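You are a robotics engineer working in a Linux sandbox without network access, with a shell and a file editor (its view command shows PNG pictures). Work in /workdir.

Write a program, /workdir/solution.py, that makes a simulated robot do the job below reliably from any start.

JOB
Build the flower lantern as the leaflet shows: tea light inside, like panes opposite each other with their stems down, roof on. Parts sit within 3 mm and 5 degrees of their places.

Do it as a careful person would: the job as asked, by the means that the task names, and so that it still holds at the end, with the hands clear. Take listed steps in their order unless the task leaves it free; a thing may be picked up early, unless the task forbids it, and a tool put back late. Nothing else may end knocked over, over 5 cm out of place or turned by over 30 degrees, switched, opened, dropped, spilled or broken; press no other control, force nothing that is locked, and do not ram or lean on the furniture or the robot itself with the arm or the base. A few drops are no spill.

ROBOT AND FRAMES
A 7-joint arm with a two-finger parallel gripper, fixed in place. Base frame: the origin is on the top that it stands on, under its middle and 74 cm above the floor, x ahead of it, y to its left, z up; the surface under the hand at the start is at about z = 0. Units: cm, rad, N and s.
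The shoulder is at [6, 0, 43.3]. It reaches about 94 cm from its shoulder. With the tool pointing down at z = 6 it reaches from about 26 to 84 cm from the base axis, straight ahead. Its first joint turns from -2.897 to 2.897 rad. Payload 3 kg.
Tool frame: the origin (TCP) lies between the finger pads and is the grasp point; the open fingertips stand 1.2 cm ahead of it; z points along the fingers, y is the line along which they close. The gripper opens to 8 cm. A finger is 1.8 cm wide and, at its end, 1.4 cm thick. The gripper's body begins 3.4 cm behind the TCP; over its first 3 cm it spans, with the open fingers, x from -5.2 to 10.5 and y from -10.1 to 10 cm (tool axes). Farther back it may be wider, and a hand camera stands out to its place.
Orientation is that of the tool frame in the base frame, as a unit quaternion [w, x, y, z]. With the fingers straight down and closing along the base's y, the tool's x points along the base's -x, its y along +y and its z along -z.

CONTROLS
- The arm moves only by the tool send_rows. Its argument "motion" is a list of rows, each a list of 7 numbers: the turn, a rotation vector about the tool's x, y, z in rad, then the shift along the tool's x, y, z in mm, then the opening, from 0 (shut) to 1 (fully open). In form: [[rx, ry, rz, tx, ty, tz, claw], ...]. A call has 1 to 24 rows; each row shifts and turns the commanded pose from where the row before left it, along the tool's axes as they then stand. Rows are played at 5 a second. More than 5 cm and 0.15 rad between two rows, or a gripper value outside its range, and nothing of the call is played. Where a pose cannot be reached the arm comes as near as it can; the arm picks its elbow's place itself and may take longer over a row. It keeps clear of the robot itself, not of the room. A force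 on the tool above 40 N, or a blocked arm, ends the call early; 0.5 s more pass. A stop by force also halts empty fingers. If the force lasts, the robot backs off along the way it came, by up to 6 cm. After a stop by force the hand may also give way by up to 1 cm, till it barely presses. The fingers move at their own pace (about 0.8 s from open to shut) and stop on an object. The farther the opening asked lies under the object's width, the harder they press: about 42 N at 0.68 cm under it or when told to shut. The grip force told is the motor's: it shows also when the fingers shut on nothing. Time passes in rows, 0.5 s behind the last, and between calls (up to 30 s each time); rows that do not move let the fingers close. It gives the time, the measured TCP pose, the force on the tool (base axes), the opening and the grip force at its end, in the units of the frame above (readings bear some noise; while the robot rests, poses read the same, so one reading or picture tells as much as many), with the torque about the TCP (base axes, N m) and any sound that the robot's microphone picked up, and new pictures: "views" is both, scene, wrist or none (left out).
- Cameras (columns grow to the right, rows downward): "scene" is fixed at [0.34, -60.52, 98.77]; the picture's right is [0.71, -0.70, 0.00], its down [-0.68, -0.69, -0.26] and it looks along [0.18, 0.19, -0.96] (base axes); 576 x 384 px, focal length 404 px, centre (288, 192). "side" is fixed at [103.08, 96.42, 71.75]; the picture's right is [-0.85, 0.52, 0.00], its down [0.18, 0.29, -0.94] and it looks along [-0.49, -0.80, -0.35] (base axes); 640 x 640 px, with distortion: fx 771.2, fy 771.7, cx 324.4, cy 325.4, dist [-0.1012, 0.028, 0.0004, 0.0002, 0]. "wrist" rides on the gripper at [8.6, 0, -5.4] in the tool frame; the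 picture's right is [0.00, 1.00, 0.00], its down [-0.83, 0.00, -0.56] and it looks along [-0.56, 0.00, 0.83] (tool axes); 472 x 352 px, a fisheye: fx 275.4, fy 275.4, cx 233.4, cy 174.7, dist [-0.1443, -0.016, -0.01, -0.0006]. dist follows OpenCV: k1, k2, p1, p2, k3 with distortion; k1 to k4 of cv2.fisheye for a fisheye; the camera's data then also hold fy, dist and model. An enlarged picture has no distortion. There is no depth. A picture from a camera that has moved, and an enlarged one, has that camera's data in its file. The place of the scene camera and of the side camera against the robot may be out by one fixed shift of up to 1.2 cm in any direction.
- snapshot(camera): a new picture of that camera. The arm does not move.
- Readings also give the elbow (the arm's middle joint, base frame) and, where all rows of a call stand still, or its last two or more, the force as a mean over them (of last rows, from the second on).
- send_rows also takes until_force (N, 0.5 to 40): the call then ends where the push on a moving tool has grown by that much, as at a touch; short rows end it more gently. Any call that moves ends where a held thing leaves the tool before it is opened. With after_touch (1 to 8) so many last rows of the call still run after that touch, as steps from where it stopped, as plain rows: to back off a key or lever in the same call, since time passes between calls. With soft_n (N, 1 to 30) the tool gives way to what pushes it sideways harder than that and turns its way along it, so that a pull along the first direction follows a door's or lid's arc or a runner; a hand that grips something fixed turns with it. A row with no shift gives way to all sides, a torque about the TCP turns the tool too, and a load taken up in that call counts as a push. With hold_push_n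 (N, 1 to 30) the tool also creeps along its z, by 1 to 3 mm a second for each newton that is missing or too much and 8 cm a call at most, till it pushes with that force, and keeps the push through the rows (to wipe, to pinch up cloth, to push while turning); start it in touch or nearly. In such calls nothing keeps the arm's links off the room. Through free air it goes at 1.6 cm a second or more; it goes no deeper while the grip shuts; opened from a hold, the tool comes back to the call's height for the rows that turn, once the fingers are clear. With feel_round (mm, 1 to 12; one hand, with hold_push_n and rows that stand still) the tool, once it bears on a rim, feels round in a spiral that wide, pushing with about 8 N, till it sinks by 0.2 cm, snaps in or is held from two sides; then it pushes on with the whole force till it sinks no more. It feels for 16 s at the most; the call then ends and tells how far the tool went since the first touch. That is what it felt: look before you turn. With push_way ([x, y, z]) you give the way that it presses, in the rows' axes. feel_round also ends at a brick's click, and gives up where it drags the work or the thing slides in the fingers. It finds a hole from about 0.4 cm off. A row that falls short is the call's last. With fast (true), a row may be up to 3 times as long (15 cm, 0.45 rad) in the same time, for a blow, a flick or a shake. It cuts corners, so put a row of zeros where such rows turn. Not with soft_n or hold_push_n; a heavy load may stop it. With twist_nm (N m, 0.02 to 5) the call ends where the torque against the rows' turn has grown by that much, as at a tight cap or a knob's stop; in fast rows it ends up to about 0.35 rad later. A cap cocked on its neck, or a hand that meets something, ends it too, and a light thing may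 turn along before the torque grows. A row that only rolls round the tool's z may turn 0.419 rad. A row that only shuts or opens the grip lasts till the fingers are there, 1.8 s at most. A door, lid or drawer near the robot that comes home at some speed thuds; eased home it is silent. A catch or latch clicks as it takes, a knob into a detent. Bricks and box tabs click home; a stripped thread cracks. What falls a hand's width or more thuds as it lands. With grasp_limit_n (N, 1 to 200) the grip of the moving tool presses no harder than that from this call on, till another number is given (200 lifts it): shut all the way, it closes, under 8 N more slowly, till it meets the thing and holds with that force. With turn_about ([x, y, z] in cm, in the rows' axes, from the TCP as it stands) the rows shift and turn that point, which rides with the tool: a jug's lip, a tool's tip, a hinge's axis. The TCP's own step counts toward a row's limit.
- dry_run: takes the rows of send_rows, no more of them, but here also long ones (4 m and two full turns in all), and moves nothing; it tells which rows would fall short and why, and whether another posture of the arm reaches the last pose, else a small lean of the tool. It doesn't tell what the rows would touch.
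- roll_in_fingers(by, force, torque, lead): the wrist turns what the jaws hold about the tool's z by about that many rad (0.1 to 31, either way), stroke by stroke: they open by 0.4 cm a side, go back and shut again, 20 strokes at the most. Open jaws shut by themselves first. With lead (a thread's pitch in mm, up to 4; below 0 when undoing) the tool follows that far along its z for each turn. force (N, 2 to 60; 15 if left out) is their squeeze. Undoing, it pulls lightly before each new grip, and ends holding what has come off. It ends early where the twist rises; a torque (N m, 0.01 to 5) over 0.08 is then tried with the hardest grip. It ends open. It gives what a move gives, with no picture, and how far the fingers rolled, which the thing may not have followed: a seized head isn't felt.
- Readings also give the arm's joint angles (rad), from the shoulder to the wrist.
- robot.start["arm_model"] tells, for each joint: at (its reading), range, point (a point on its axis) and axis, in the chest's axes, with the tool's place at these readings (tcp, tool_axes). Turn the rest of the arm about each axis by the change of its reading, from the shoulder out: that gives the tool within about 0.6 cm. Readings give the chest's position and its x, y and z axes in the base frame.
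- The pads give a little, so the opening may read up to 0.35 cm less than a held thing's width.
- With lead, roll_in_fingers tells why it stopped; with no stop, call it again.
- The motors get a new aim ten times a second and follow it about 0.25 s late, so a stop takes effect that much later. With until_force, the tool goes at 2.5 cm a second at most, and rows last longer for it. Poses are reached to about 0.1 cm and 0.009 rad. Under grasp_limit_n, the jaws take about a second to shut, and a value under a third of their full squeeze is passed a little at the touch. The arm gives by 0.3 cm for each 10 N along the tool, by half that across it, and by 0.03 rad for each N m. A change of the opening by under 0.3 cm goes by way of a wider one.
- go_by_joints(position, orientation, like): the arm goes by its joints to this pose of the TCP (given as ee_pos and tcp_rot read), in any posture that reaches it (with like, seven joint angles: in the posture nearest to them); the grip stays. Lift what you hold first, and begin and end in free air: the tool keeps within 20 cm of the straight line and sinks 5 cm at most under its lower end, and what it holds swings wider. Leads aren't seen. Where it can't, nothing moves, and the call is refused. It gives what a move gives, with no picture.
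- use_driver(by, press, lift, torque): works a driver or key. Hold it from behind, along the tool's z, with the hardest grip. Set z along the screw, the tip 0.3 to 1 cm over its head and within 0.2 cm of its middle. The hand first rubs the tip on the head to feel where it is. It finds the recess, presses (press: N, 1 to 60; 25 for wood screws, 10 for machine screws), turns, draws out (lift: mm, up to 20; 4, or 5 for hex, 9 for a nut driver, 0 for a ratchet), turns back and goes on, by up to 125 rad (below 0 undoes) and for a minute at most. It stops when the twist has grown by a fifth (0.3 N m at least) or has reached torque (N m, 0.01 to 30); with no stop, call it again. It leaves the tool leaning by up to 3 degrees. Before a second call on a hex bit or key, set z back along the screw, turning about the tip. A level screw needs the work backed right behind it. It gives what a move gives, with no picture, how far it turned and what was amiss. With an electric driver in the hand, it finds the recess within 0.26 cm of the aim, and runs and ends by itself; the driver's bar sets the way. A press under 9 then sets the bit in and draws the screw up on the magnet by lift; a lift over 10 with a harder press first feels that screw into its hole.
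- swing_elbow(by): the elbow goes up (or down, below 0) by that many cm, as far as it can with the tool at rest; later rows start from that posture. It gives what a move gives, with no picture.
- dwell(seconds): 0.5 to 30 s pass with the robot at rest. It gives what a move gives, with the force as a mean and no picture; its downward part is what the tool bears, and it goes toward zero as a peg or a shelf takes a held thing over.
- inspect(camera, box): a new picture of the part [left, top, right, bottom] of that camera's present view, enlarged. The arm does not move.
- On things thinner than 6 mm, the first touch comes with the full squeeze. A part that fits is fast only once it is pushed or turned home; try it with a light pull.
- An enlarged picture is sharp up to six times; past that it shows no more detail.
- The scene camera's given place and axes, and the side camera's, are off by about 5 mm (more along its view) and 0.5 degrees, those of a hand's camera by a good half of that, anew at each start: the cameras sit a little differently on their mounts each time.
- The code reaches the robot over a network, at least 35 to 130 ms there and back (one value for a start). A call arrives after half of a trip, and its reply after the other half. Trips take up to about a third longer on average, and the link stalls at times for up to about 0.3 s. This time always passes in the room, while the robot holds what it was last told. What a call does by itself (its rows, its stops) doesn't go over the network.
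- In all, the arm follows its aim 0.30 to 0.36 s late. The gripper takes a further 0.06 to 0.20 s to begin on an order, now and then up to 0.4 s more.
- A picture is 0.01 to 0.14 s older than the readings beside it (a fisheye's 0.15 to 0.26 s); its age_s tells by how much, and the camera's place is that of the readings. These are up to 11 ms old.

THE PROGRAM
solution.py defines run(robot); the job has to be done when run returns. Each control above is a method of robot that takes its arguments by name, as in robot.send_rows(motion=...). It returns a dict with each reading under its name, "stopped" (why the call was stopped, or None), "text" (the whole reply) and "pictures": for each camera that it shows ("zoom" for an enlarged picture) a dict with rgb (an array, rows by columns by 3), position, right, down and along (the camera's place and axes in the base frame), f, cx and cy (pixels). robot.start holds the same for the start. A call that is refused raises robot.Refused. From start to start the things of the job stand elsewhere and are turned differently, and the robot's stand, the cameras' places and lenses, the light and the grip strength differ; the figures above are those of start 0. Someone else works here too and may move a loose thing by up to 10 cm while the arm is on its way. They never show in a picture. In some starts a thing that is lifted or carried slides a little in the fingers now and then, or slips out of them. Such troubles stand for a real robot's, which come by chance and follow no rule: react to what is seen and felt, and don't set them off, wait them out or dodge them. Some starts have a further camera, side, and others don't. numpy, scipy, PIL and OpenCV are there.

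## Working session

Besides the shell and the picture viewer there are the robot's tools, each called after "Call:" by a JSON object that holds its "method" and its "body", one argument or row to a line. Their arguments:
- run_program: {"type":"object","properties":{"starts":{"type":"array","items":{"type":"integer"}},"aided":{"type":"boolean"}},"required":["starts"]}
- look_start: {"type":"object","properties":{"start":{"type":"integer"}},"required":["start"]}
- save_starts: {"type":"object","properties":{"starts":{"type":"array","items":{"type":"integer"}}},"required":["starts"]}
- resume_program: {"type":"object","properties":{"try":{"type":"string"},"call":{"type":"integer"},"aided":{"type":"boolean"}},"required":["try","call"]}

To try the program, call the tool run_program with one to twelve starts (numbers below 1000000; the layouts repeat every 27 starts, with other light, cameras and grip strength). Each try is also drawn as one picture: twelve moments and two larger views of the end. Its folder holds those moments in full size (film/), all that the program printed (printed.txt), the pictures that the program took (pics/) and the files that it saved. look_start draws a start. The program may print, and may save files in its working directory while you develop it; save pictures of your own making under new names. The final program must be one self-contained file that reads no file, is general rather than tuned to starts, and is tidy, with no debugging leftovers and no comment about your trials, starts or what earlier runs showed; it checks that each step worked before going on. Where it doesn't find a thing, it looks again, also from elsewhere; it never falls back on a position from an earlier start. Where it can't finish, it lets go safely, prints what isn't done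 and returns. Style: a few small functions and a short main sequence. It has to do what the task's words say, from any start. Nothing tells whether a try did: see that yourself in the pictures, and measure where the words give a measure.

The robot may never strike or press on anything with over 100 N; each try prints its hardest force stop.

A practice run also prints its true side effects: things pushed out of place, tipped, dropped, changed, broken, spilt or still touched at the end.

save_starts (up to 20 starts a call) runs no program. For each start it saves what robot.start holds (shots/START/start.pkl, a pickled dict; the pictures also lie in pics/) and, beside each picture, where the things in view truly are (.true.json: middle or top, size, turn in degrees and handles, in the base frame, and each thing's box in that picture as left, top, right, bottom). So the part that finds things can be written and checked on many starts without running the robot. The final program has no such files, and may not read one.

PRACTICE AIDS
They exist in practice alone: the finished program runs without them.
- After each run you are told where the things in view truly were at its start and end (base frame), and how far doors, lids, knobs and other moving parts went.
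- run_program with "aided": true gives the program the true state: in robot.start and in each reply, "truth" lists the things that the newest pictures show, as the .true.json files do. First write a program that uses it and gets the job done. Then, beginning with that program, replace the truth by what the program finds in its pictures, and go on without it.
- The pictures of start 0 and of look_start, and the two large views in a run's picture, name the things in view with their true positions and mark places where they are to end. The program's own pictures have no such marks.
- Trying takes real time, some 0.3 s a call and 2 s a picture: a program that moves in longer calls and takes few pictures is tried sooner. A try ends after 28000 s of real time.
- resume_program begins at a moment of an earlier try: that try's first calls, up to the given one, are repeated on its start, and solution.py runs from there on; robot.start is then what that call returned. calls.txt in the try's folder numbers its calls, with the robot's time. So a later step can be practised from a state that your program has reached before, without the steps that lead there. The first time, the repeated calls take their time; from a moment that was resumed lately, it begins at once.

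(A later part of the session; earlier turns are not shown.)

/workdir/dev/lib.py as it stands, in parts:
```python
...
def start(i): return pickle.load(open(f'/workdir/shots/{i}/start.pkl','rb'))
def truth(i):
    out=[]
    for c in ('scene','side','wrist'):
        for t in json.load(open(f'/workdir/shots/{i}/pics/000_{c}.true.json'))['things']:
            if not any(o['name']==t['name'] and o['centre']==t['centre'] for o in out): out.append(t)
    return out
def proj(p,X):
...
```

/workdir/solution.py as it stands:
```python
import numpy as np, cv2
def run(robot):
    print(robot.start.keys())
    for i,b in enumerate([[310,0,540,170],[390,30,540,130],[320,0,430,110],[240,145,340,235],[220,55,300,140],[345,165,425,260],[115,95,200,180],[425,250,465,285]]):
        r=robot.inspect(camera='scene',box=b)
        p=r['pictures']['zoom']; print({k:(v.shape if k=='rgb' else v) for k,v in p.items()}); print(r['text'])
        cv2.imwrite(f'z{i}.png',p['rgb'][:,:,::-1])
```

View /workdir/dev/a.png

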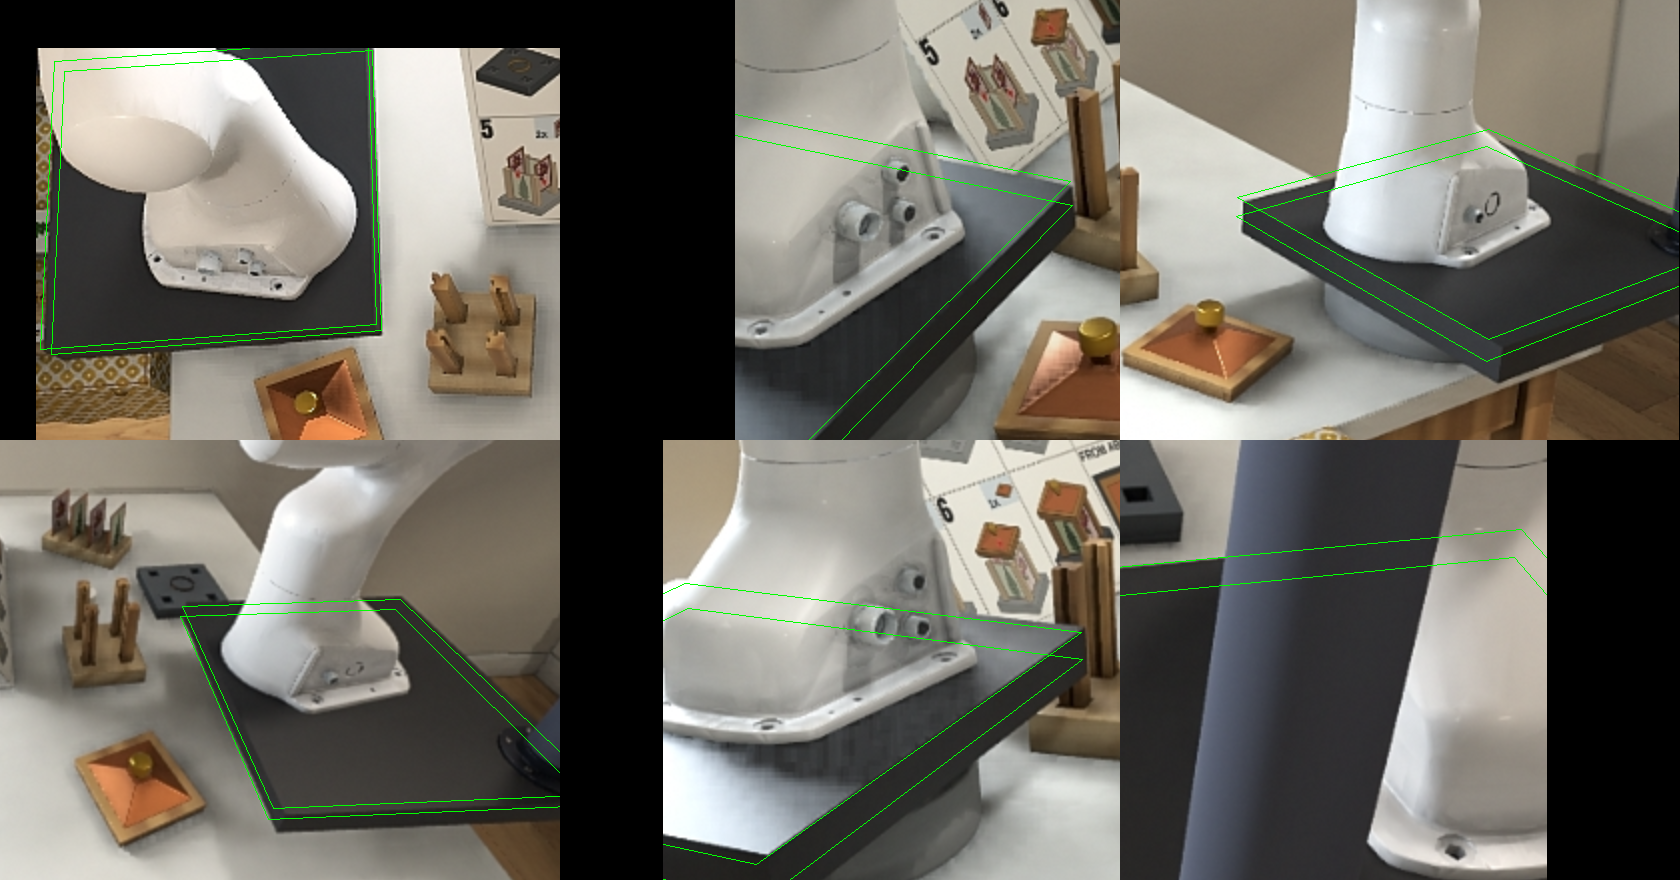

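```bash
cd /workdir; cat > dev/mv.py <<'E'
import numpy as np, cv2, pickle
from scipy.spatial.transform import Rotation as Rot
np.set_printoptions(precision=3,suppress=True,linewidth=200)
def down(psi,tilt=0.0):
    c,s=np.cos(psi),np.sin(psi)
    return np.array([[c,s,0],[s,-c,0],[0,0,-1.]])@Rot.from_rotvec([0,tilt,0]).as_matrix()
def rot(q): return Rot.from_quat([q[1],q[2],q[3],q[0]]).as_matrix()
def quat(R):
    q=Rot.from_matrix(R).as_quat(); return [q[3],q[0],q[1],q[2]]
class Arm:
    def __init__(s,robot):
        s.robot=robot; s.claw=1.0; s.take(robot.start); s.log=[]
    def take(s,r):
        if 'ee_pos' in r:
            s.r=r; s.p=np.array(r['ee_pos']); s.R=rot(r['tcp_rot'])
        return r
    def rows(s,way,step=4.5,turn=0.14):
        p,R=s.p,s.R; out=[]
        for p1,R1 in way:
            p1=np.array(p1,float); rv=Rot.from_matrix(R.T@R1).as_rotvec()
            n=max(1,int(np.ceil(max(np.linalg.norm(p1-p)/step,np.linalg.norm(rv)/turn))))
            d=(p1-p)/n
            for i in range(n):
                out.append([*(rv/n),*(R.T@d*10),s.claw]); R=R@Rot.from_rotvec(rv/n).as_matrix()
            p=p1
        return [[float(v) for v in r] for r in out]
    def go(s,*way,step=4.5,turn=0.14,**kw):
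        rows=s.rows(way,step,turn)
        for i in range(0,len(rows),24):
            r=s.take(s.robot.send_rows(motion=rows[i:i+24],**kw))
            if r['stopped']: break
        print('go',np.array(way[-1][0]),'err',s.p-way[-1][0],Rot.from_matrix(s.R@way[-1][1].T).as_rotvec(),'F',r['contact_force'],'q',np.array(r['joint angles']),r['stopped'],r['time_s'])
        return r
    def grip(s,w,**kw):
        s.claw=w/8; r=s.take(s.robot.send_rows(motion=[[0,0,0,0,0,0,s.claw]],**kw))
        print('grip',w,r['width'],r['grip_force'],r['contact_force'],r['wrist_torque'],s.p,r['stopped']); return r
    def shot(s,name,cam='wrist',box=None):
        r=s.robot.snapshot(camera=cam) if box is None else s.robot.inspect(camera=cam,box=[int(b) for b in box])
        p=r['pictures']['zoom' if box is not None else cam]
        s.log.append(dict(name=name,pic=p,p=s.p,R=s.R,truth=r.get('truth'),cam=cam,box=box))
        return p
    def save(s): pickle.dump(s.log,open('log.pkl','wb'))
def things(robot,name): return [t for t in robot.start['truth'] if name in t['name']]
E
cat dev/mv.py > solution.py; cat >> solution.py <<'E'
def run(robot):
    a=Arm(robot)
    print([t['name'] for t in robot.start['truth']])
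    a.go(([35,-20,30],down(np.pi)))
    r=a.go(([35,-15,30],down(np.pi-.8))); print(r['text']); print({k:v for k,v in r.items() if k not in('text','truth')})
    a.go(([35,-15,30],down(np.pi-.8)))
    a.go(([35.05,-15,30],down(np.pi-.8)))
    a.go(([35.1,-15,30],down(np.pi-.8)))
    P=min(things(robot,'grooved'),key=lambda t:np.hypot(t['centre'][0]-6,t['centre'][1]))
    x,y,_=P['centre']
    for k in range(4):
        psi=np.radians(P['yaw'])+k*np.pi/2
        R=down(psi)
        rows=a.rows([([35,-15,30],R),([x,y,18],R),([x,y,12],R)],step=50,turn=4)
        r=robot.dry_run(motion=rows); print(np.degrees(psi),r)
E
```

```text
(no output)
```

Call:
{"method": "run_program", "body": {
  "starts": [21],
  "aided": true
}}

```text
start 21: the program ran to its end; ended at 8 s after 9 calls; force stops 0; side effects: none; picture: runs/004_start21/film.png
truly, at the start (base frame, cm): slate lantern base middle [43.8, -15.2, 1.6], turned 69.0 degrees; battery tea light middle [61.5, -34.3, 1.9], turned 151.0 degrees; grooved post middle [18.6, -16.1, 7.2], turned 6.0 degrees; grooved post middle [18.0, -10.1, 7.2], turned 96.0 degrees; grooved post middle [24.6, -15.5, 7.2], turned 96.0 degrees; grooved post middle [24.0, -9.5, 7.2], turned -174.0 degrees; fern pane middle [62.7, -26.8, 6.1], turned -5.0 degrees; daisy pane middle [63.1, -22.4, 6.1], turned -5.0 degrees; fern pane middle [63.5, -18.0, 6.1], turned -5.0 degrees; daisy pane middle [63.9, -13.6, 6.1], turned -5.0 degrees; lantern roof middle [8.9, -29.1, 2.8], turned 28.0 degrees; post holder middle [21.3, -12.8, 1.5], turned 6.0 degrees
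truly, at the end (base frame, cm): slate lantern base middle [43.8, -15.2, 1.6], turned 69.0 degrees; battery tea light middle [61.5, -34.3, 1.9], turned 151.0 degrees; grooved post middle [18.6, -16.1, 7.2], turned 6.0 degrees; grooved post middle [18.0, -10.1, 7.2], turned 96.0 degrees; grooved post middle [24.6, -15.5, 7.2], turned 96.0 degrees; grooved post middle [24.0, -9.5, 7.2], turned -174.0 degrees; fern pane middle [62.7, -26.8, 6.1], turned -5.0 degrees; daisy pane middle [63.1, -22.4, 6.1], turned -5.0 degrees; fern pane middle [63.5, -18.0, 6.1], turned -5.0 degrees; daisy pane middle [63.9, -13.6, 6.1], turned -5.0 degrees; lantern roof middle [8.9, -29.1, 2.8], turned 28.0 degrees; post holder middle [21.3, -12.8, 1.5], turned 6.0 degrees; lantern leaflet middle [44.2, 11.8, 13.3], turned -10.0 degrees; pane holder middle [63.3, -20.2, 1.5], turned -5.0 degrees
.0, 17.0, 3.0], 'yaw': -5.0, 'tilt': 0, 'foot_top_z': [0.0, 3.0]}], 'pictures': {}}
366.00000000000006 {'stopped': None, 'text': 'would fall short: row 2, 3 (row 2: joint 4 at its end (1 is at the shoulder); short by 13.2 cm and 0.0 rad; no clear posture reaches the last pose from here; it does with the tool turned by [-0.035, 0.262, 0.0] rad about the base axes)', 'would fall short': 'row 2, 3 (row 2: joint 4 at its end (1 is at the shoulder); short by 13.2 cm and 0.0 rad; no clear posture reaches the last pose from here; it does with the tool turned by [-0.035, 0.262, 0.0] rad about the base axes)', 'truth': [{'name': 'slate lantern base', 'centre': [43.8, -15.2, 1.6], 'size': [13.6, 13.6, 3.1], 'yaw': 69.0, 'tilt': 0, 'foot_top_z': [0.0, 3.1]}, {'name': 'battery tea light', 'centre': [61.5, -34.3, 1.9], 'size': [3.8, 3.8, 3.8], 'yaw': 151.0, 'tilt': 0, 'foot_top_z': [0.0, 3.8]}, {'name': 'grooved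 post', 'centre': [18.6, -16.1, 7.2], 'size': [1.8, 1.8, 12.3], 'yaw': 6.0, 'tilt': 0, 'foot_top_z': [1.0, 13.3]}, {'name': 'grooved post', 'centre': [18.0, -10.1, 7.2], 'size': [1.8, 1.8, 12.3], 'yaw': 96.0, 'tilt': 0, 'foot_top_z': [1.0, 13.3]}, {'name': 'grooved post', 'centre': [24.6, -15.5, 7.2], 'size': [1.8, 1.8, 12.3], 'yaw': 96.0, 'tilt': 0, 'foot_top_z': [1.0, 13.3]}, {'name': 'grooved post', 'centre': [24.0, -9.5, 7.2], 'size': [1.8, 1.8, 12.3], 'yaw': -174.0, 'tilt': 0, 'foot_top_z': [1.0, 13.3]}, {'name': 'fern pane', 'centre': [62.7, -26.8, 6.1], 'size': [7.3, 0.4, 10.5], 'yaw': -5.0, 'tilt': 0, 'foot_top_z': [0.8, 11.3]}, {'name': 'daisy pane', 'centre': [63.1, -22.4, 6.1], 'size': [7.3, 0.4, 10.5], 'yaw': -5.0, 'tilt': 0, 'foot_top_z': [0.8, 11.3]}, {'name': 'fern pane', 'centre': [63.5, -18.0, 6.1], 'size': [7.3, 0.4, 10.5], 'yaw': -5.0, 'tilt': 0, 'foot_top_z': [0.8, 11.3]}, {'name': 'daisy pane', 'centre': [63.9, -13.6, 6.1], 'size': [7.3, 0.4, 10.5], 'yaw': -5.0, 'tilt': 0, 'foot_top_z': [0.8, 11.3]}, {'name': 'lantern roof', 'centre': [8.9, -29.1, 2.8], 'size': [11.8, 11.8, 5.6], 'yaw': 28.0, 'tilt': 0, 'foot_top_z': [0.0, 5.6]}, {'name': 'post holder', 'centre': [21.3, -12.8, 1.5], 'size': [11.2, 11.2, 3.0], 'yaw': 6.0, 'tilt': 0, 'foot_top_z': [0.0, 3.0]}, {'name': 'lantern leaflet', 'centre': [44.2, 11.8, 13.3], 'size': [42.0, 19.3, 26.5], 'yaw': -10.0, 'tilt': 0, 'foot_top_z': [0.0, 26.5]}, {'name': 'pane holder', 'centre': [63.3, -20.2, 1.5], 'size': [10.0, 17.0, 3.0], 'yaw': -5.0, 'tilt': 0, 'foot_top_z': [0.0, 3.0]}], 'pictures': {}}
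```

```bash
cd /workdir; cat runs/*start21/printed.txt | cut -c1-1500
```

```text
['slate lantern base', 'battery tea light', 'grooved post', 'grooved post', 'grooved post', 'grooved post', 'fern pane', 'daisy pane', 'fern pane', 'daisy pane', 'lantern roof', 'post holder']
go [ 35 -20  30] err [ 0.32  0.13 -0.12] [-0.004  0.002 -0.002] F [0.6, 0.4, 0.4] q [-0.88  -0.379  0.318  2.838  0.182  0.672 -0.723] None 2.4
go [ 35 -15  30] err [-0.28 -0.05  0.08] [ 0.002 -0.001  0.001] F [0.5, -0.2, 0.6] q [-0.92  -0.527  0.511  2.915  0.379  0.735  0.045] None 4.4
time_s: 4.4
ee_pos: [34.72, -15.05, 30.08]
tcp_rot: [0.0, 0.389, 0.921, 0.001]
contact_force: [0.5, -0.2, 0.6]
wrist_torque: [-0.01, 0.03, -0.03]
width: 8.05
grip_force: 0.0
joint angles: [-0.92, -0.527, 0.511, 2.915, 0.379, 0.735, 0.045]
elbow: [3.31, 10.23, 74.28]
joints allow a turn about the tool's z of: [2.443, -4.712]
chest position: [0.0, -0.02, 43.28]
chest axes: [[1.0, 0.0, 0.0], [0.0, 1.0, 0.0], [0.0, 0.0, 1.0]]
{'stopped': None, 'time_s': 4.4, 'ee_pos': [34.72, -15.05, 30.08], 'tcp_rot': [0.0, 0.389, 0.921, 0.001], 'contact_force': [0.5, -0.2, 0.6], 'wrist_torque': [-0.01, 0.03, -0.03], 'width': 8.05, 'grip_force': 0.0, 'joint angles': [-0.92, -0.527, 0.511, 2.915, 0.379, 0.735, 0.045], 'elbow': [3.31, 10.23, 74.28], "joints allow a turn about the tool's z of": [2.443, -4.712], 'chest position': [0.0, -0.02, 43.28], 'chest axes': [[1.0, 0.0, 0.0], [0.0, 1.0, 0.0], [0.0, 0.0, 1.0]], 'pictures': {}}
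go [ 35 -15  30] err [-0.06 -0.08  0.07] [0.003 0.001 0.003] F [1.1, -0.3, 0.0] q [-0.92  -0.518  0.515  2.908  0.377  0.733  0.047] None 5.3
go [ 35.05 -15.    30.  ] err [ 0.01 -0.05  0.08] [0.004 0.    0.005] F [-0.3, 0.1, 0.5] q [-0.92  -0.517  0.517  2.906  0.377  0.731  0.049] None 6.3
go [ 35.1 -15.   30. ] err [ 0.05  0.01 -0.03] [-0.005 -0.002 -0.006] F [0.4, -0.4, -1.1] q [-0.918 -0.517  0.524  2.911  0.379  0.719  0.063] None 7.3
96.00000000000001 {'stopped': None, 'text': 'would fall short: row 2, 3 (row 2: joint 2, 4 at its end (1 is at the shoulder); short by 12.9 cm and 0.0 rad; no clear posture reaches the last pose from here; it does with the tool turned by [-0.035, 0.262, 0.0] rad about the base axes)', 'would fall short': 'row 2, 3 (row 2: joint 2, 4 at its end (1 is at the shoulder); short by 12.9 cm and 0.0 rad; no clear posture reaches the last pose from here; it does with the tool turned by [-0.035, 0.262, 0.0] rad about the base axes)', 'truth': [{'name': 'slate lantern base', 'centre': [43.8, -15.2, 1.6], 'size': [13.6, 13.6, 3.1], 'yaw': 69.0, 'tilt': 0, 'foot_top_z': [0.0, 3.1]}, {'name': 'battery tea light', 'centre': [61.5, -34.3, 1.9], 'size': [3.8, 3.8, 3.8], 'yaw': 151.0, 'tilt': 0, 'foot_top_z': [0.0, 3.8]}, {'name': 'grooved post', 'centre': [18.6, -16.1, 7.2], 'size': [1.8, 1.8, 12.3], 'yaw': 6.0, 'tilt': 0, 'foot_top_z': [1.0, 13.3]}, {'name': 'grooved post', 'centre': [18.0, -10.1, 7.2], 'size': [1.8, 1.8, 12.3], 'yaw': 96.0, 'tilt': 0, 'foot_top_z': [1.0, 13.3]}, {'name': 'grooved post', 'centre': [24.6, -15.5, 7.2], 'size': [1.8, 1.8, 12.3], 'yaw': 96.0, 'tilt': 0, 'foot_top_z': [1.0, 13.3]}, {'name': 'grooved post', 'centre': [24.0, -9.5, 7.2], 'size': [1.8, 1.8, 12.3], 'yaw': -174.0, 'tilt': 0, 'foot_top_z': [1.0, 13.3]}, {'name':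 'fern pane', 'centre': [62.7, -26.8, 6.1], 'size': [7.3, 0.4, 10.5], 'yaw': -5.0, 'tilt': 0, 'foot_top_z': [0.8, 11.3]}, {'name': 'daisy pane',
186.0 {'stopped': None, 'text': 'would fall short: row 2, 3 (row 2: joint 4 at its end (1 is at the shoulder); short by 13.4 cm and 0.0 rad; no clear posture reaches the last pose from here; it does with the tool turned by [-0.035, 0.262, 0.0] rad about the base axes)', 'would fall short': 'row 2, 3 (row 2: joint 4 at its end (1 is at the shoulder); short by 13.4 cm and 0.0 rad; no clear posture reaches the last pose from here; it does with the tool turned by [-0.035, 0.262, 0.0] rad about the base axes)', 'truth': [{'name': 'slate lantern base', 'centre': [43.8, -15.2, 1.6], 'size': [13.6, 13.6, 3.1], 'yaw': 69.0, 'tilt': 0, 'foot_top_z': [0.0, 3.1]}, {'name': 'battery tea light', 'centre': [61.5, -34.3, 1.9], 'size': [3.8, 3.8, 3.8], 'yaw': 151.0, 'tilt': 0, 'foot_top_z': [0.0, 3.8]}, {'name': 'grooved post', 'centre': [18.6, -16.1, 7.2], 'size': [1.8, 1.8, 12.3], 'yaw': 6.0, 'tilt': 0, 'foot_top_z': [1.0, 13.3]}, {'name': 'grooved post', 'centre': [18.0, -10.1, 7.2], 'size': [1.8, 1.8, 12.3], 'yaw': 96.0, 'tilt': 0, 'foot_top_z': [1.0, 13.3]}, {'name': 'grooved post', 'centre': [24.6, -15.5, 7.2], 'size': [1.8, 1.8, 12.3], 'yaw': 96.0, 'tilt': 0, 'foot_top_z': [1.0, 13.3]}, {'name': 'grooved post', 'centre': [24.0, -9.5, 7.2], 'size': [1.8, 1.8, 12.3], 'yaw': -174.0, 'tilt': 0, 'foot_top_z': [1.0, 13.3]}, {'name': 'fern pane', 'centre': [62.7, -26.8, 6.1], 'size': [7.3, 0.4, 10.5], 'yaw': -5.0, 'tilt': 0, 'foot_top_z': [0.8, 11.3]}, {'name': 'daisy pane', 'centre': [63.1, 
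276.00000000000006 {'stopped': None, 'text': 'would fall short: row 2, 3 (row 2: joint 2, 4 at its end (1 is at the shoulder); short by 12.8 cm and 0.0 rad; another posture of the arm reaches the last pose)', 'would fall short': 'row 2, 3 (row 2: joint 2, 4 at its end (1 is at the shoulder); short by 12.8 cm and 0.0 rad; another posture of the arm reaches the last pose)', 'truth': [{'name': 'slate lantern base', 'centre': [43.8, -15.2, 1.6], 'size': [13.6, 13.6, 3.1], 'yaw': 69.0, 'tilt': 0, 'foot_top_z': [0.0, 3.1]}, {'name': 'battery tea light', 'centre': [61.5, -34.3, 1.9], 'size': [3.8, 3.8, 3.8], 'yaw': 151.0, 'tilt': 0, 'foot_top_z': [0.0, 3.8]}, {'name': 'grooved post', 'centre': [18.6, -16.1, 7.2], 'size': [1.8, 1.8, 12.3], 'yaw': 6.0, 'tilt': 0, 'foot_top_z': [1.0, 13.3]}, {'name': 'grooved post', 'centre': [18.0, -10.1, 7.2], 'size': [1.8, 1.8, 12.3], 'yaw': 96.0, 'tilt': 0, 'foot_top_z': [1.0, 13.3]}, {'name': 'grooved post', 'centre': [24.6, -15.5, 7.2], 'size': [1.8, 1.8, 12.3], 'yaw': 96.0, 'tilt': 0, 'foot_top_z': [1.0, 13.3]}, {'name': 'grooved post', 'centre': [24.0, -9.5, 7.2], 'size': [1.8, 1.8, 12.3], 'yaw': -174.0, 'tilt': 0, 'foot_top_z': [1.0, 13.3]}, {'name': 'fern pane', 'centre': [62.7, -26.8, 6.1], 'size': [7.3, 0.4, 10.5], 'yaw': -5.0, 'tilt': 0, 'foot_top_z': [0.8, 11.3]}, {'name': 'daisy pane', 'centre': [63.1, -22.4, 6.1], 'size': [7.3, 0.4, 10.5], 'yaw': -5.0, 'tilt': 0, 'foot_top_z': [0.8, 11.3]}, {'name': 'fern pane', 'centre': [63.5, -18.0, 
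366.00000000000006 {'stopped': None, 'text': 'would fall short: row 2, 3 (row 2: joint 4 at its end (1 is at the shoulder); short by 13.2 cm and 0.0 rad; no clear posture reaches the last pose from here; it does with the tool turned by [-0.035, 0.262, 0.0] rad about the base axes)', 'would fall short': 'row 2, 3 (row 2: joint 4 at its end (1 is at the shoulder); short by 13.2 cm and 0.0 rad; no clear posture reaches the last pose from here; it does with the tool turned by [-0.035, 0.262, 0.0] rad about the base axes)', 'truth': [{'name': 'slate lantern base', 'centre': [43.8, -15.2, 1.6], 'size': [13.6, 13.6, 3.1], 'yaw': 69.0, 'tilt': 0, 'foot_top_z': [0.0, 3.1]}, {'name': 'battery tea light', 'centre': [61.5, -34.3, 1.9], 'size': [3.8, 3.8, 3.8], 'yaw': 151.0, 'tilt': 0, 'foot_top_z': [0.0, 3.8]}, {'name': 'grooved post', 'centre': [18.6, -16.1, 7.2], 'size': [1.8, 1.8, 12.3], 'yaw': 6.0, 'tilt': 0, 'foot_top_z': [1.0, 13.3]}, {'name': 'grooved post', 'centre': [18.0, -10.1, 7.2], 'size': [1.8, 1.8, 12.3], 'yaw': 96.0, 'tilt': 0, 'foot_top_z': [1.0, 13.3]}, {'name': 'grooved post', 'centre': [24.6, -15.5, 7.2], 'size': [1.8, 1.8, 12.3], 'yaw': 96.0, 'tilt': 0, 'foot_top_z': [1.0, 13.3]}, {'name': 'grooved post', 'centre': [24.0, -9.5, 7.2], 'size': [1.8, 1.8, 12.3], 'yaw': -174.0, 'tilt': 0, 'foot_top_z': [1.0, 13.3]}, {'name': 'fern pane', 'centre': [62.7, -26.8, 6.1], 'size': [7.3, 0.4, 10.5], 'yaw': -5.0, 'tilt': 0, 'foot_top_z': [0.8, 11.3]}, {'name': 'daisy pane', 'cen
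```

```bash
cd /workdir; mkdir -p src; cat > src/a_kin.py <<'E'
import numpy as np
import cv2
from scipy.spatial.transform import Rotation

UP = np.array([0.0, 0.0, 1.0])
QUARTER = np.pi / 2


# ---------------------------------------------------------------- poses

def spin(axis, angle):
    """Rotation matrices about x (0), y (1) or z (2) for an array of angles."""
    angle = np.asarray(angle, float)
    i, j = (axis + 1) % 3, (axis + 2) % 3
    R = np.zeros(angle.shape + (3, 3))
    R[..., axis, axis] = 1
    R[..., i, i] = R[..., j, j] = np.cos(angle)
    R[..., j, i] = np.sin(angle)
    R[..., i, j] = -np.sin(angle)
    return R


def pose(x=0.0, y=0.0, z=0.0, yaw=0.0, R=None):
    T = np.eye(4)
    T[:3, :3] = spin(2, yaw) if R is None else R
    T[:3, 3] = x, y, z
    return T


def hand_down(x, y, z, yaw, lean=0.0):
    """Tool pose with the fingers down and the camera toward yaw; lean raises the camera's side."""
    return pose(x, y, z, R=spin(2, yaw) @ spin(0, np.pi) @ spin(1, lean))


def moved(T, x=0.0, y=0.0, z=0.0):
    return pose(x, y, z) @ T


def nudge(step):
    """Small pose change from a shift and a rotation vector."""
    return pose(*step[:3], R=Rotation.from_rotvec(step[3:]).as_matrix())


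def turn_of(R):
    return Rotation.from_matrix(R[:3, :3]).as_rotvec()


def carry(T, points):
    return np.asarray(points, float) @ T[:3, :3].T + T[:3, 3]


def yaw_of(T):
    return np.arctan2(T[1, 0], T[0, 0])


def wrap(angle, period=2 * np.pi):
    return (angle + period / 2) % period - period / 2


inv = np.linalg.inv


# ---------------------------------------------------------------- the arm's geometry

SHOULDER = np.array([6.0, 0.0, 43.3])
UPPER_ARM = np.array([8.25, 0.0, 31.6])
FOREARM = np.array([-8.25, 0.0, 38.4])
WRIST = np.array([-8.8, 0.0, 20.7])
LIMITS = np.array([[-2.86, 2.86], [-1.72, 1.72], [-2.86, 2.86], [0.55, 3.03],
                   [-2.86, 2.86], [-0.57, 3.12], [-3.64, 2.07]])


def link_frames(q):
    """Axes and origins of the seven links, for rows of joint angles."""
    R, p, frames = np.eye(3), np.broadcast_to(SHOULDER, (len(q), 3)), []
    for i, offset in enumerate((None, None, None, UPPER_ARM, FOREARM, None, WRIST)):
        if offset is not None:
            p = p + R @ offset
        R = R @ spin(1 if i % 2 else 2, q[:, i])
        frames.append((R, p))
    return frames


def tool_at(q):
    R, p = link_frames(np.array([q]))[-1]
    return pose(*p[0], R=R[0])


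def postures(T, roll=np.arange(-3.55, 2.0, 0.06)):
    """All joint solutions for a tool pose, one family member for each angle of the last joint."""
    R6 = T[:3, :3] @ spin(2, -roll)
    reach = T[:3, 3] - R6 @ WRIST - SHOULDER
    a, b = np.linalg.norm(UPPER_ARM), np.linalg.norm(FOREARM)
    found = []
    with np.errstate(invalid="ignore"):
        q4 = np.arccos(((reach ** 2).sum(1) - a * a - b * b) / (2 * a * b))
        q4 += np.arcsin(UPPER_ARM[0] / a) - np.arcsin(FOREARM[0] / b)
        v4 = spin(1, -q4) @ UPPER_ARM + FOREARM
        v6 = np.einsum("nji,nj->ni", R6, reach)
        for side in (1, -1):
            q6 = side * np.arccos(v4[:, 2] / np.hypot(v6[:, 0], v6[:, 2])) - np.arctan2(v6[:, 0], v6[:, 2])
            q6 = wrap(q6 - 1.3) + 1.3
            v5 = np.einsum("nij,nj->ni", spin(1, q6), v6)
            q5 = wrap(np.arctan2(0, v4[:, 0]) - np.arctan2(v5[:, 1], v5[:, 0]))
            R3 = R6 @ spin(1, -q6) @ spin(2, -q5) @ spin(1, -q4)
            for s in (1, -1):
                found.append(np.stack([np.arctan2(s * R3[:, 1, 2], s * R3[:, 0, 2]), s * np.arccos(R3[:, 2, 2]),
                                       np.arctan2(s * R3[:, 2, 1], -s * R3[:, 2, 0]), q4, q5, q6, roll], 1))
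    q = np.concatenate(found)
    return q[limit_margin(q) > 0]


def limit_margin(q):
    return np.minimum(q - LIMITS[:, 0], LIMITS[:, 1] - q).min(-1)


def balls(start, end, radius, n):
    return np.column_stack([np.linspace(start, end, n), np.full(n, radius)])


COLUMN = np.vstack([balls((6, 0, 16), (6, 0, 43), 6.2, 8), balls((-3, 0, 14), (5, 0, 12), 7.5, 3)])
LINK_BALLS = {1: balls((0, -6, 0), (0, 6, 0), 6.0, 3),
              2: balls((0, 0, 8), (0, 0, 24), 6.0, 4),
              3: np.vstack([balls((0, -6, 0), (0, 6, 0), 6.0, 3), balls((-8.25, 0, 8), (-8.25, 0, 17), 6.0, 3)]),
              4: np.vstack([balls((0, 8, -18), (0, 8, -6), 3.0, 4), balls((0, 6, 0), (0, 0, 0), 5.0, 3)]),
              5: balls((-8.8, 0, -4), (-8.8, 0, 8), 4.6, 4)}
HAND_BALLS = np.vstack([balls((x, -8.3, z), (x, 8.3, z), 1.9, 7) for x in (-1.3, 1.3) for z in (-5.3, -8.5)]
                       + [balls((-3.5, 0, -5.2), (-3.5, 0, -11), 1.8, 3), balls((3, 0, -10), (8, 0, -7.5), 1.5, 3),
                          balls((9.2, -1, -6.3), (9.2, 1, -6.3), 2.4, 2)])


def arm_balls(q, extra=None):
    """Spheres (centre, radius) that cover each moving link; extra ones ride with the tool."""
    frames = link_frames(q)
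    parts = dict(LINK_BALLS)
    parts[6] = HAND_BALLS if extra is None else np.vstack([HAND_BALLS, extra])
    return {i: (np.einsum("nij,kj->nki", frames[i][0], b[:, :3]) + frames[i][1][:, None], b[:, 3])
            for i, b in parts.items()}


def self_clearance(spheres):
    n = len(spheres[1][0])
    column = (np.broadcast_to(COLUMN[:, :3], (n, len(COLUMN), 3)), COLUMN[:, 3])
    gap = np.full(n, np.inf)
    for i, others in ((4, (column, spheres[1])), (5, (column, spheres[1], spheres[2])),
                      (6, (column, spheres[1], spheres[2], spheres[3]))):
        centres, radii = spheres[i]
        for c, r in others:
            d = np.linalg.norm(centres[:, :, None] - c[:, None], axis=-1) - radii[:, None] - r
            gap = np.minimum(gap, d.min((1, 2)))
    return gap


def box_clearance(centres, radii, boxes):
    """Least gap between rows of spheres and boxes given as (pose, half sizes)."""
    gap = np.full(len(centres), np.inf)
    for T, half in boxes:
        d = np.abs((centres - T[:3, 3]) @ T[:3, :3]) - half
        d = np.linalg.norm(np.maximum(d, 0), axis=-1) + np.minimum(d.max(-1), 0)
        gap = np.minimum(gap, (d - radii).min(1))
    return gap


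MOUNT = [(pose(-2.5, 4.2, 8.5), np.array([17.6, 16.9, 1.5])), (pose(-17, 17, 70), np.array([3.0, 3.0, 60.0])),
         (pose(0, 0, 3.5), np.array([9.5, 9.5, 3.5]))]
E
cat > dev/t1.py <<'E'
import sys; sys.path[:0]=['/workdir/dev','/workdir/src']
from lib import *
from a_kin import *
np.set_printoptions(precision=2,suppress=True,linewidth=200)
s=start(0);print(tool_at(s['arm_model']['at'])[:3].round(3))
def best(T,lifts):
    q=postures(T)
    if not len(q): return None
    sp=arm_balls(q); c=self_clearance(sp)
    c2=box_clearance(*sp[6],MOUNT)
    sc=np.minimum(np.minimum(c,c2)/10,limit_margin(q))
    i=sc.argmax(); return sc[i],c[i],c2[i],q[i]
for i in range(27):
    T=truth(i)
    P=min([t for t in T if 'grooved' in t['name']],key=lambda t:np.hypot(t['centre'][0]-6,t['centre'][1]))
    Rf=[t for t in T if 'roof' in t['name']][0]
    line=f'{i:2d} r={np.hypot(P["centre"][0]-6,P["centre"][1]):.1f}'
    for z in (12,16,25):
      o=[best(hand_down(*P['centre'][:2],z,np.radians(P['yaw'])+k*QUARTER),0) for k in range(4)]
      line+=f' z{z}:'+' '.join('  - ' if b is None else f'{b[0]:4.2f}' for b in o)
    o=[best(hand_down(*Rf['centre'][:2],4.6,k*np.pi/12),0) for k in range(24)]
    b=max((b for b in o if b),key=lambda b:b[0])
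    print(line,'roof',np.array(b[:3]),b[3])
E
python3 dev/t1.py
```

```text
[[ -1.    -0.     0.    40.23]
 [ -0.     1.    -0.   -26.27]
 [ -0.    -0.    -1.    26.43]]
 0 r=26.7 z12:0.39 0.39 0.39 0.39 z16:0.27 0.27 0.27 0.27 z25:0.02 0.02 0.02 0.02 roof [0.31 7.94 4.9 ] [-0.75  0.62  0.22  2.72 -2.55  0.23 -1.15]
 1 r=17.6 z12:0.13 -0.00 0.13 0.18 z16:0.13 -0.00 0.13 0.14 z25:0.06 -0.01 0.06 0.06 roof [ 0.46 13.01  7.8 ] [-1.83  0.63  0.08  2.57 -2.4   0.07 -0.67]
 2 r=22.6 z12:0.30 0.30 0.30 0.30 z16:0.28 0.28 0.28 0.28 z25:0.05 0.04 0.05 0.04 roof [ 0.46 10.05  6.53] [-0.55  0.63  0.09  2.57 -2.4   0.07  1.13]
 3 r=17.6 z12:-0.01 0.11 0.17 0.11 z16:-0.01 0.12 0.14 0.12 z25:-0.03 0.06 0.06 0.06 roof [ 0.64 16.36 15.38] [-2.14  0.91  0.74  2.39 -1.58  0.56 -0.31]
 4 r=23.2 z12:0.32 0.32 0.32 0.32 z16:0.30 0.29 0.30 0.29 z25:0.05 0.04 0.04 0.04 roof [ 0.43 12.14  4.48] [-1.82  0.62  0.12  2.6  -2.42  0.11 -1.39]
 5 r=19.5 z12:0.22 0.22 0.22 0.22 z16:0.19 0.19 0.19 0.19 z25:0.06 0.06 0.06 0.06 roof [ 0.54 19.64  6.  ] [ 1.77  0.64  0.04  2.49  1.89 -0.03  1.49]
 6 r=17.3 z12:0.10 -0.00 0.10 0.16 z16:0.10 -0.01 0.10 0.14 z25:0.06 -0.02 0.06 0.06 roof [0.35 8.72 3.5 ] [-1.1   0.62 -0.19  2.68  2.5   0.18  0.95]
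 7 r=39.2 z12:0.48 0.47 0.47 0.47 z16:0.43 0.43 0.44 0.42 z25:0.40 0.40 0.40 0.40 roof [ 0.42 11.88  5.52] [-1.68  0.62  0.12  2.61 -2.44  0.11 -0.97]
 8 r=17.8 z12:0.13 0.18 0.18 0.18 z16:0.13 0.15 0.15 0.14 z25:0.06 0.06 0.06 0.06 roof [ 0.55 12.94  6.48] [-1.27  0.65  0.03  2.48  2.18 -0.02 -1.33]
 9 r=16.7 z12:0.15 0.15 0.15 0.15 z16:0.12 0.12 0.12 0.12 z25:0.06 0.06 0.06 0.06 roof [ 0.41 11.25  6.  ] [-1.17  0.62 -0.14  2.62  2.44  0.12  1.25]
10 r=20.1 z12:0.24 0.24 0.24 0.24 z16:0.21 0.21 0.21 0.21 z25:0.06 0.06 0.06 0.06 roof [ 0.4  11.58  5.9 ] [ 0.09  0.62  0.15  2.63 -2.46  0.14 -0.73]
11 r=22.6 z12:0.30 0.30 0.30 0.30 z16:0.27 0.28 0.28 0.28 z25:0.05 0.05 0.05 0.05 roof [ 0.54 14.77  7.08] [-1.03  0.64  0.05  2.49  1.79 -0.03 -1.21]
12 r=23.2 z12:0.32 0.32 0.32 0.32 z16:0.30 0.29 0.29 0.29 z25:0.04 0.04 0.04 0.04 roof [0.29 7.27 4.1 ] [-0.76  0.63  0.23  2.74 -2.57  0.25 -1.39]
13 r=15.9 z12:-0.11 -0.02 0.13 -0.02 z16:-0.12 -0.02 0.10 -0.02 z25:-0.13 -0.02 0.06 -0.02 roof [0.14 4.64 1.44] [ 0.63 -0.87 -2.45  2.83 -2.21  0.65 -2.05]
14 r=23.9 z12:0.34 0.34 0.34 0.34 z16:0.31 0.31 0.31 0.31 z25:0.04 0.04 0.04 0.04 roof [0.36 7.33 4.4 ] [-1.01  0.62  0.18  2.67 -2.5   0.18 -1.75]
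15 r=18.1 z12:0.19 0.19 0.19 0.19 z16:0.15 0.16 0.16 0.16 z25:0.06 0.06 0.06 0.06 roof [0.33 8.84 6.1 ] [ 0.54  0.62 -0.21  2.7   2.53  0.21  0.71]
16 r=23.4 z12:0.32 0.32 0.33 0.33 z16:0.30 0.30 0.30 0.30 z25:0.04 0.04 0.04 0.04 roof [0.2  7.05 2.  ] [ 1.35  0.65 -0.33  2.75  2.42  0.3   1.79]
17 r=22.4 z12:0.30 0.30 0.30 0.30 z16:0.27 0.27 0.27 0.27 z25:0.05 0.05 0.05 0.05 roof [ 0.45 12.59  7.3 ] [-1.89  0.63  0.1   2.58 -2.41  0.09 -0.97]
18 r=26.1 z12:0.40 0.40 0.40 0.40 z16:0.28 0.28 0.28 0.28 z25:0.03 0.03 0.03 0.02 roof [ 0.54 16.34  8.2 ] [ 0.54  0.65 -0.04  2.48 -2.08 -0.03 -0.55]
19 r=30.4 z12:0.31 0.30 0.30 0.30 z16:0.21 0.21 0.21 0.21 z25:0.14 0.14 0.13 0.13 roof [ 0.5  18.61  5.  ] [ 1.44  0.66 -0.1   2.45 -2.13 -0.07 -1.21]
20 r=24.7 z12:0.36 0.36 0.36 0.36 z16:0.30 0.30 0.30 0.30 z25:0.03 0.03 0.03 0.03 roof [ 0.42 11.88  5.8 ] [-1.76  0.62  0.13  2.61 -2.43  0.11 -0.79]
21 r=15.7 z12:0.12 0.12 0.13 0.13 z16:0.09 0.09 0.09 0.09 z25:0.06 0.06 0.06 0.06 roof [ 0.55 11.59  6.15] [-1.28  0.65  0.03  2.48  2.3  -0.02 -0.67]
22 r=20.6 z12:0.25 0.25 0.25 0.25 z16:0.22 0.22 0.22 0.22 z25:0.05 0.06 0.05 0.05 roof [ 0.51 14.98  9.7 ] [-1.29  0.64 -0.02  2.52  2.35  0.02  1.31]
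23 r=18.9 z12:0.20 0.21 0.21 0.21 z16:0.18 0.17 0.18 0.18 z25:0.06 0.06 0.06 0.06 roof [ 0.41 11.03  5.7 ] [-1.3   0.62 -0.14  2.62  2.44  0.12  0.59]
24 r=22.7 z12:0.31 0.31 0.31 0.31 z16:0.28 0.28 0.28 0.28 z25:0.05 0.05 0.05 0.05 roof [ 0.53 16.53  6.02] [ 0.55  0.64 -0.    2.5  -2.32 -0.   -0.79]
25 r=23.1 z12:0.32 0.32 0.31 0.32 z16:0.29 0.29 0.29 0.29 z25:0.04 0.04 0.05 0.04 roof [0.32 8.72 5.6 ] [-0.7   0.62  0.21  2.71 -2.53  0.21 -1.39]
26 r=19.0 z12:0.21 0.21 0.21 0.21 z16:0.18 0.18 0.18 0.18 z25:0.06 0.06 0.06 0.06 roof [0.14 6.64 1.4 ] [-0.79  0.65 -0.35  2.77  2.43  0.32  1.19]
```

```bash
cd /workdir; python3 -c "
import sys; sys.path[:0]=['dev','src']
from lib import *
from a_kin import *
np.set_printoptions(precision=2,suppress=True)
p=json.load(open('runs/003_start3/pics/001_zoom.json'))
def bp(p,u,v,z):
    d=np.array(p['along'])+np.array(p['right'])*(u-p['cx'])/p['f']+np.array(p['down'])*(v-p['cy'])/p['f']
    return np.array(p['position'])+d*(z-p['position'][2])/d[2]
a,b,c=bp(p,35,146,0),bp(p,333,376,0),bp(p,547,174,26.5)
e=(b-a)/np.linalg.norm(b-a); n=np.cross([0,0,1],e)
print(a,b,c,np.linalg.norm(b-a),(c-b)@e,(c-b)@n)
p=json.load(open('runs/003_start3/pics/004_zoom.json'))
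for z in (2.4,2.6):
  C=np.array([bp(p,u,v-384,z) for u,v in ((113,534),(323,416),(445,621),(235,744))]); print(z,np.linalg.norm(C-np.roll(C,1,0),axis=1))
  C=np.array([bp(p,u,v-384,z) for u,v in ((176,550),(305,476),(382,604),(251,679))]); print(z,np.linalg.norm(C-np.roll(C,1,0),axis=1))
  C=np.array([bp(p,u,v-384,z) for u,v in ((152,544),(184,526),(201,556),(170,574))]); print(z,np.linalg.norm(C-np.roll(C,1,0),axis=1))
ims=[]
for i,c in ((0,'scene'),(0,'side'),(2,'side'),(6,'side'),(24,'scene'),(24,'side')):
    p=start(i)['pictures'][c]
    L=[t for t in truth(i) if 'leaf' in t['name']][0]
    T=pose(*L['centre'][:2],0,np.radians(L['yaw']))
    im=cv2.resize(p['rgb'][:,:,::-1],None,fx=2,fy=2)
    for X in ([[-21,-9.65,0],[21,-9.65,0],[21,9.65,0],[-21,9.65,0]],[[-21,-9.65,0],[21,-9.65,0],[21,2.5,26.5],[-21,2.5,26.5]]):
      cv2.polylines(im,[np.int32(proj(p,carry(T,X))*2)],True,(0,255,0),1)
    u=np.int32(proj(p,L['centre'])*2)
    im=cv2.copyMakeBorder(im,400,400,400,400,0)[u[1]+400-220:u[1]+400+220,u[0]+400-280:u[0]+400+280]
    ims.append(im)
cv2.imwrite('dev/a.png',np.vstack([np.hstack(ims[:3]),np.hstack(ims[3:])]))
"
```

```text
[18.03  6.32  0.  ] [54.69 26.82  0.  ] [47.69 39.74 26.5 ] 42.008450745735864 0.18879967306889947 14.692509554449396
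2.4 [13.66 13.65 13.58 13.52]
2.4 [8.42 8.4  8.49 8.42]
2.4 [2.   2.06 1.97 2.01]
2.6 [13.64 13.63 13.55 13.49]
2.6 [8.4  8.38 8.47 8.4 ]
2.6 [1.99 2.06 1.97 2.  ]
```

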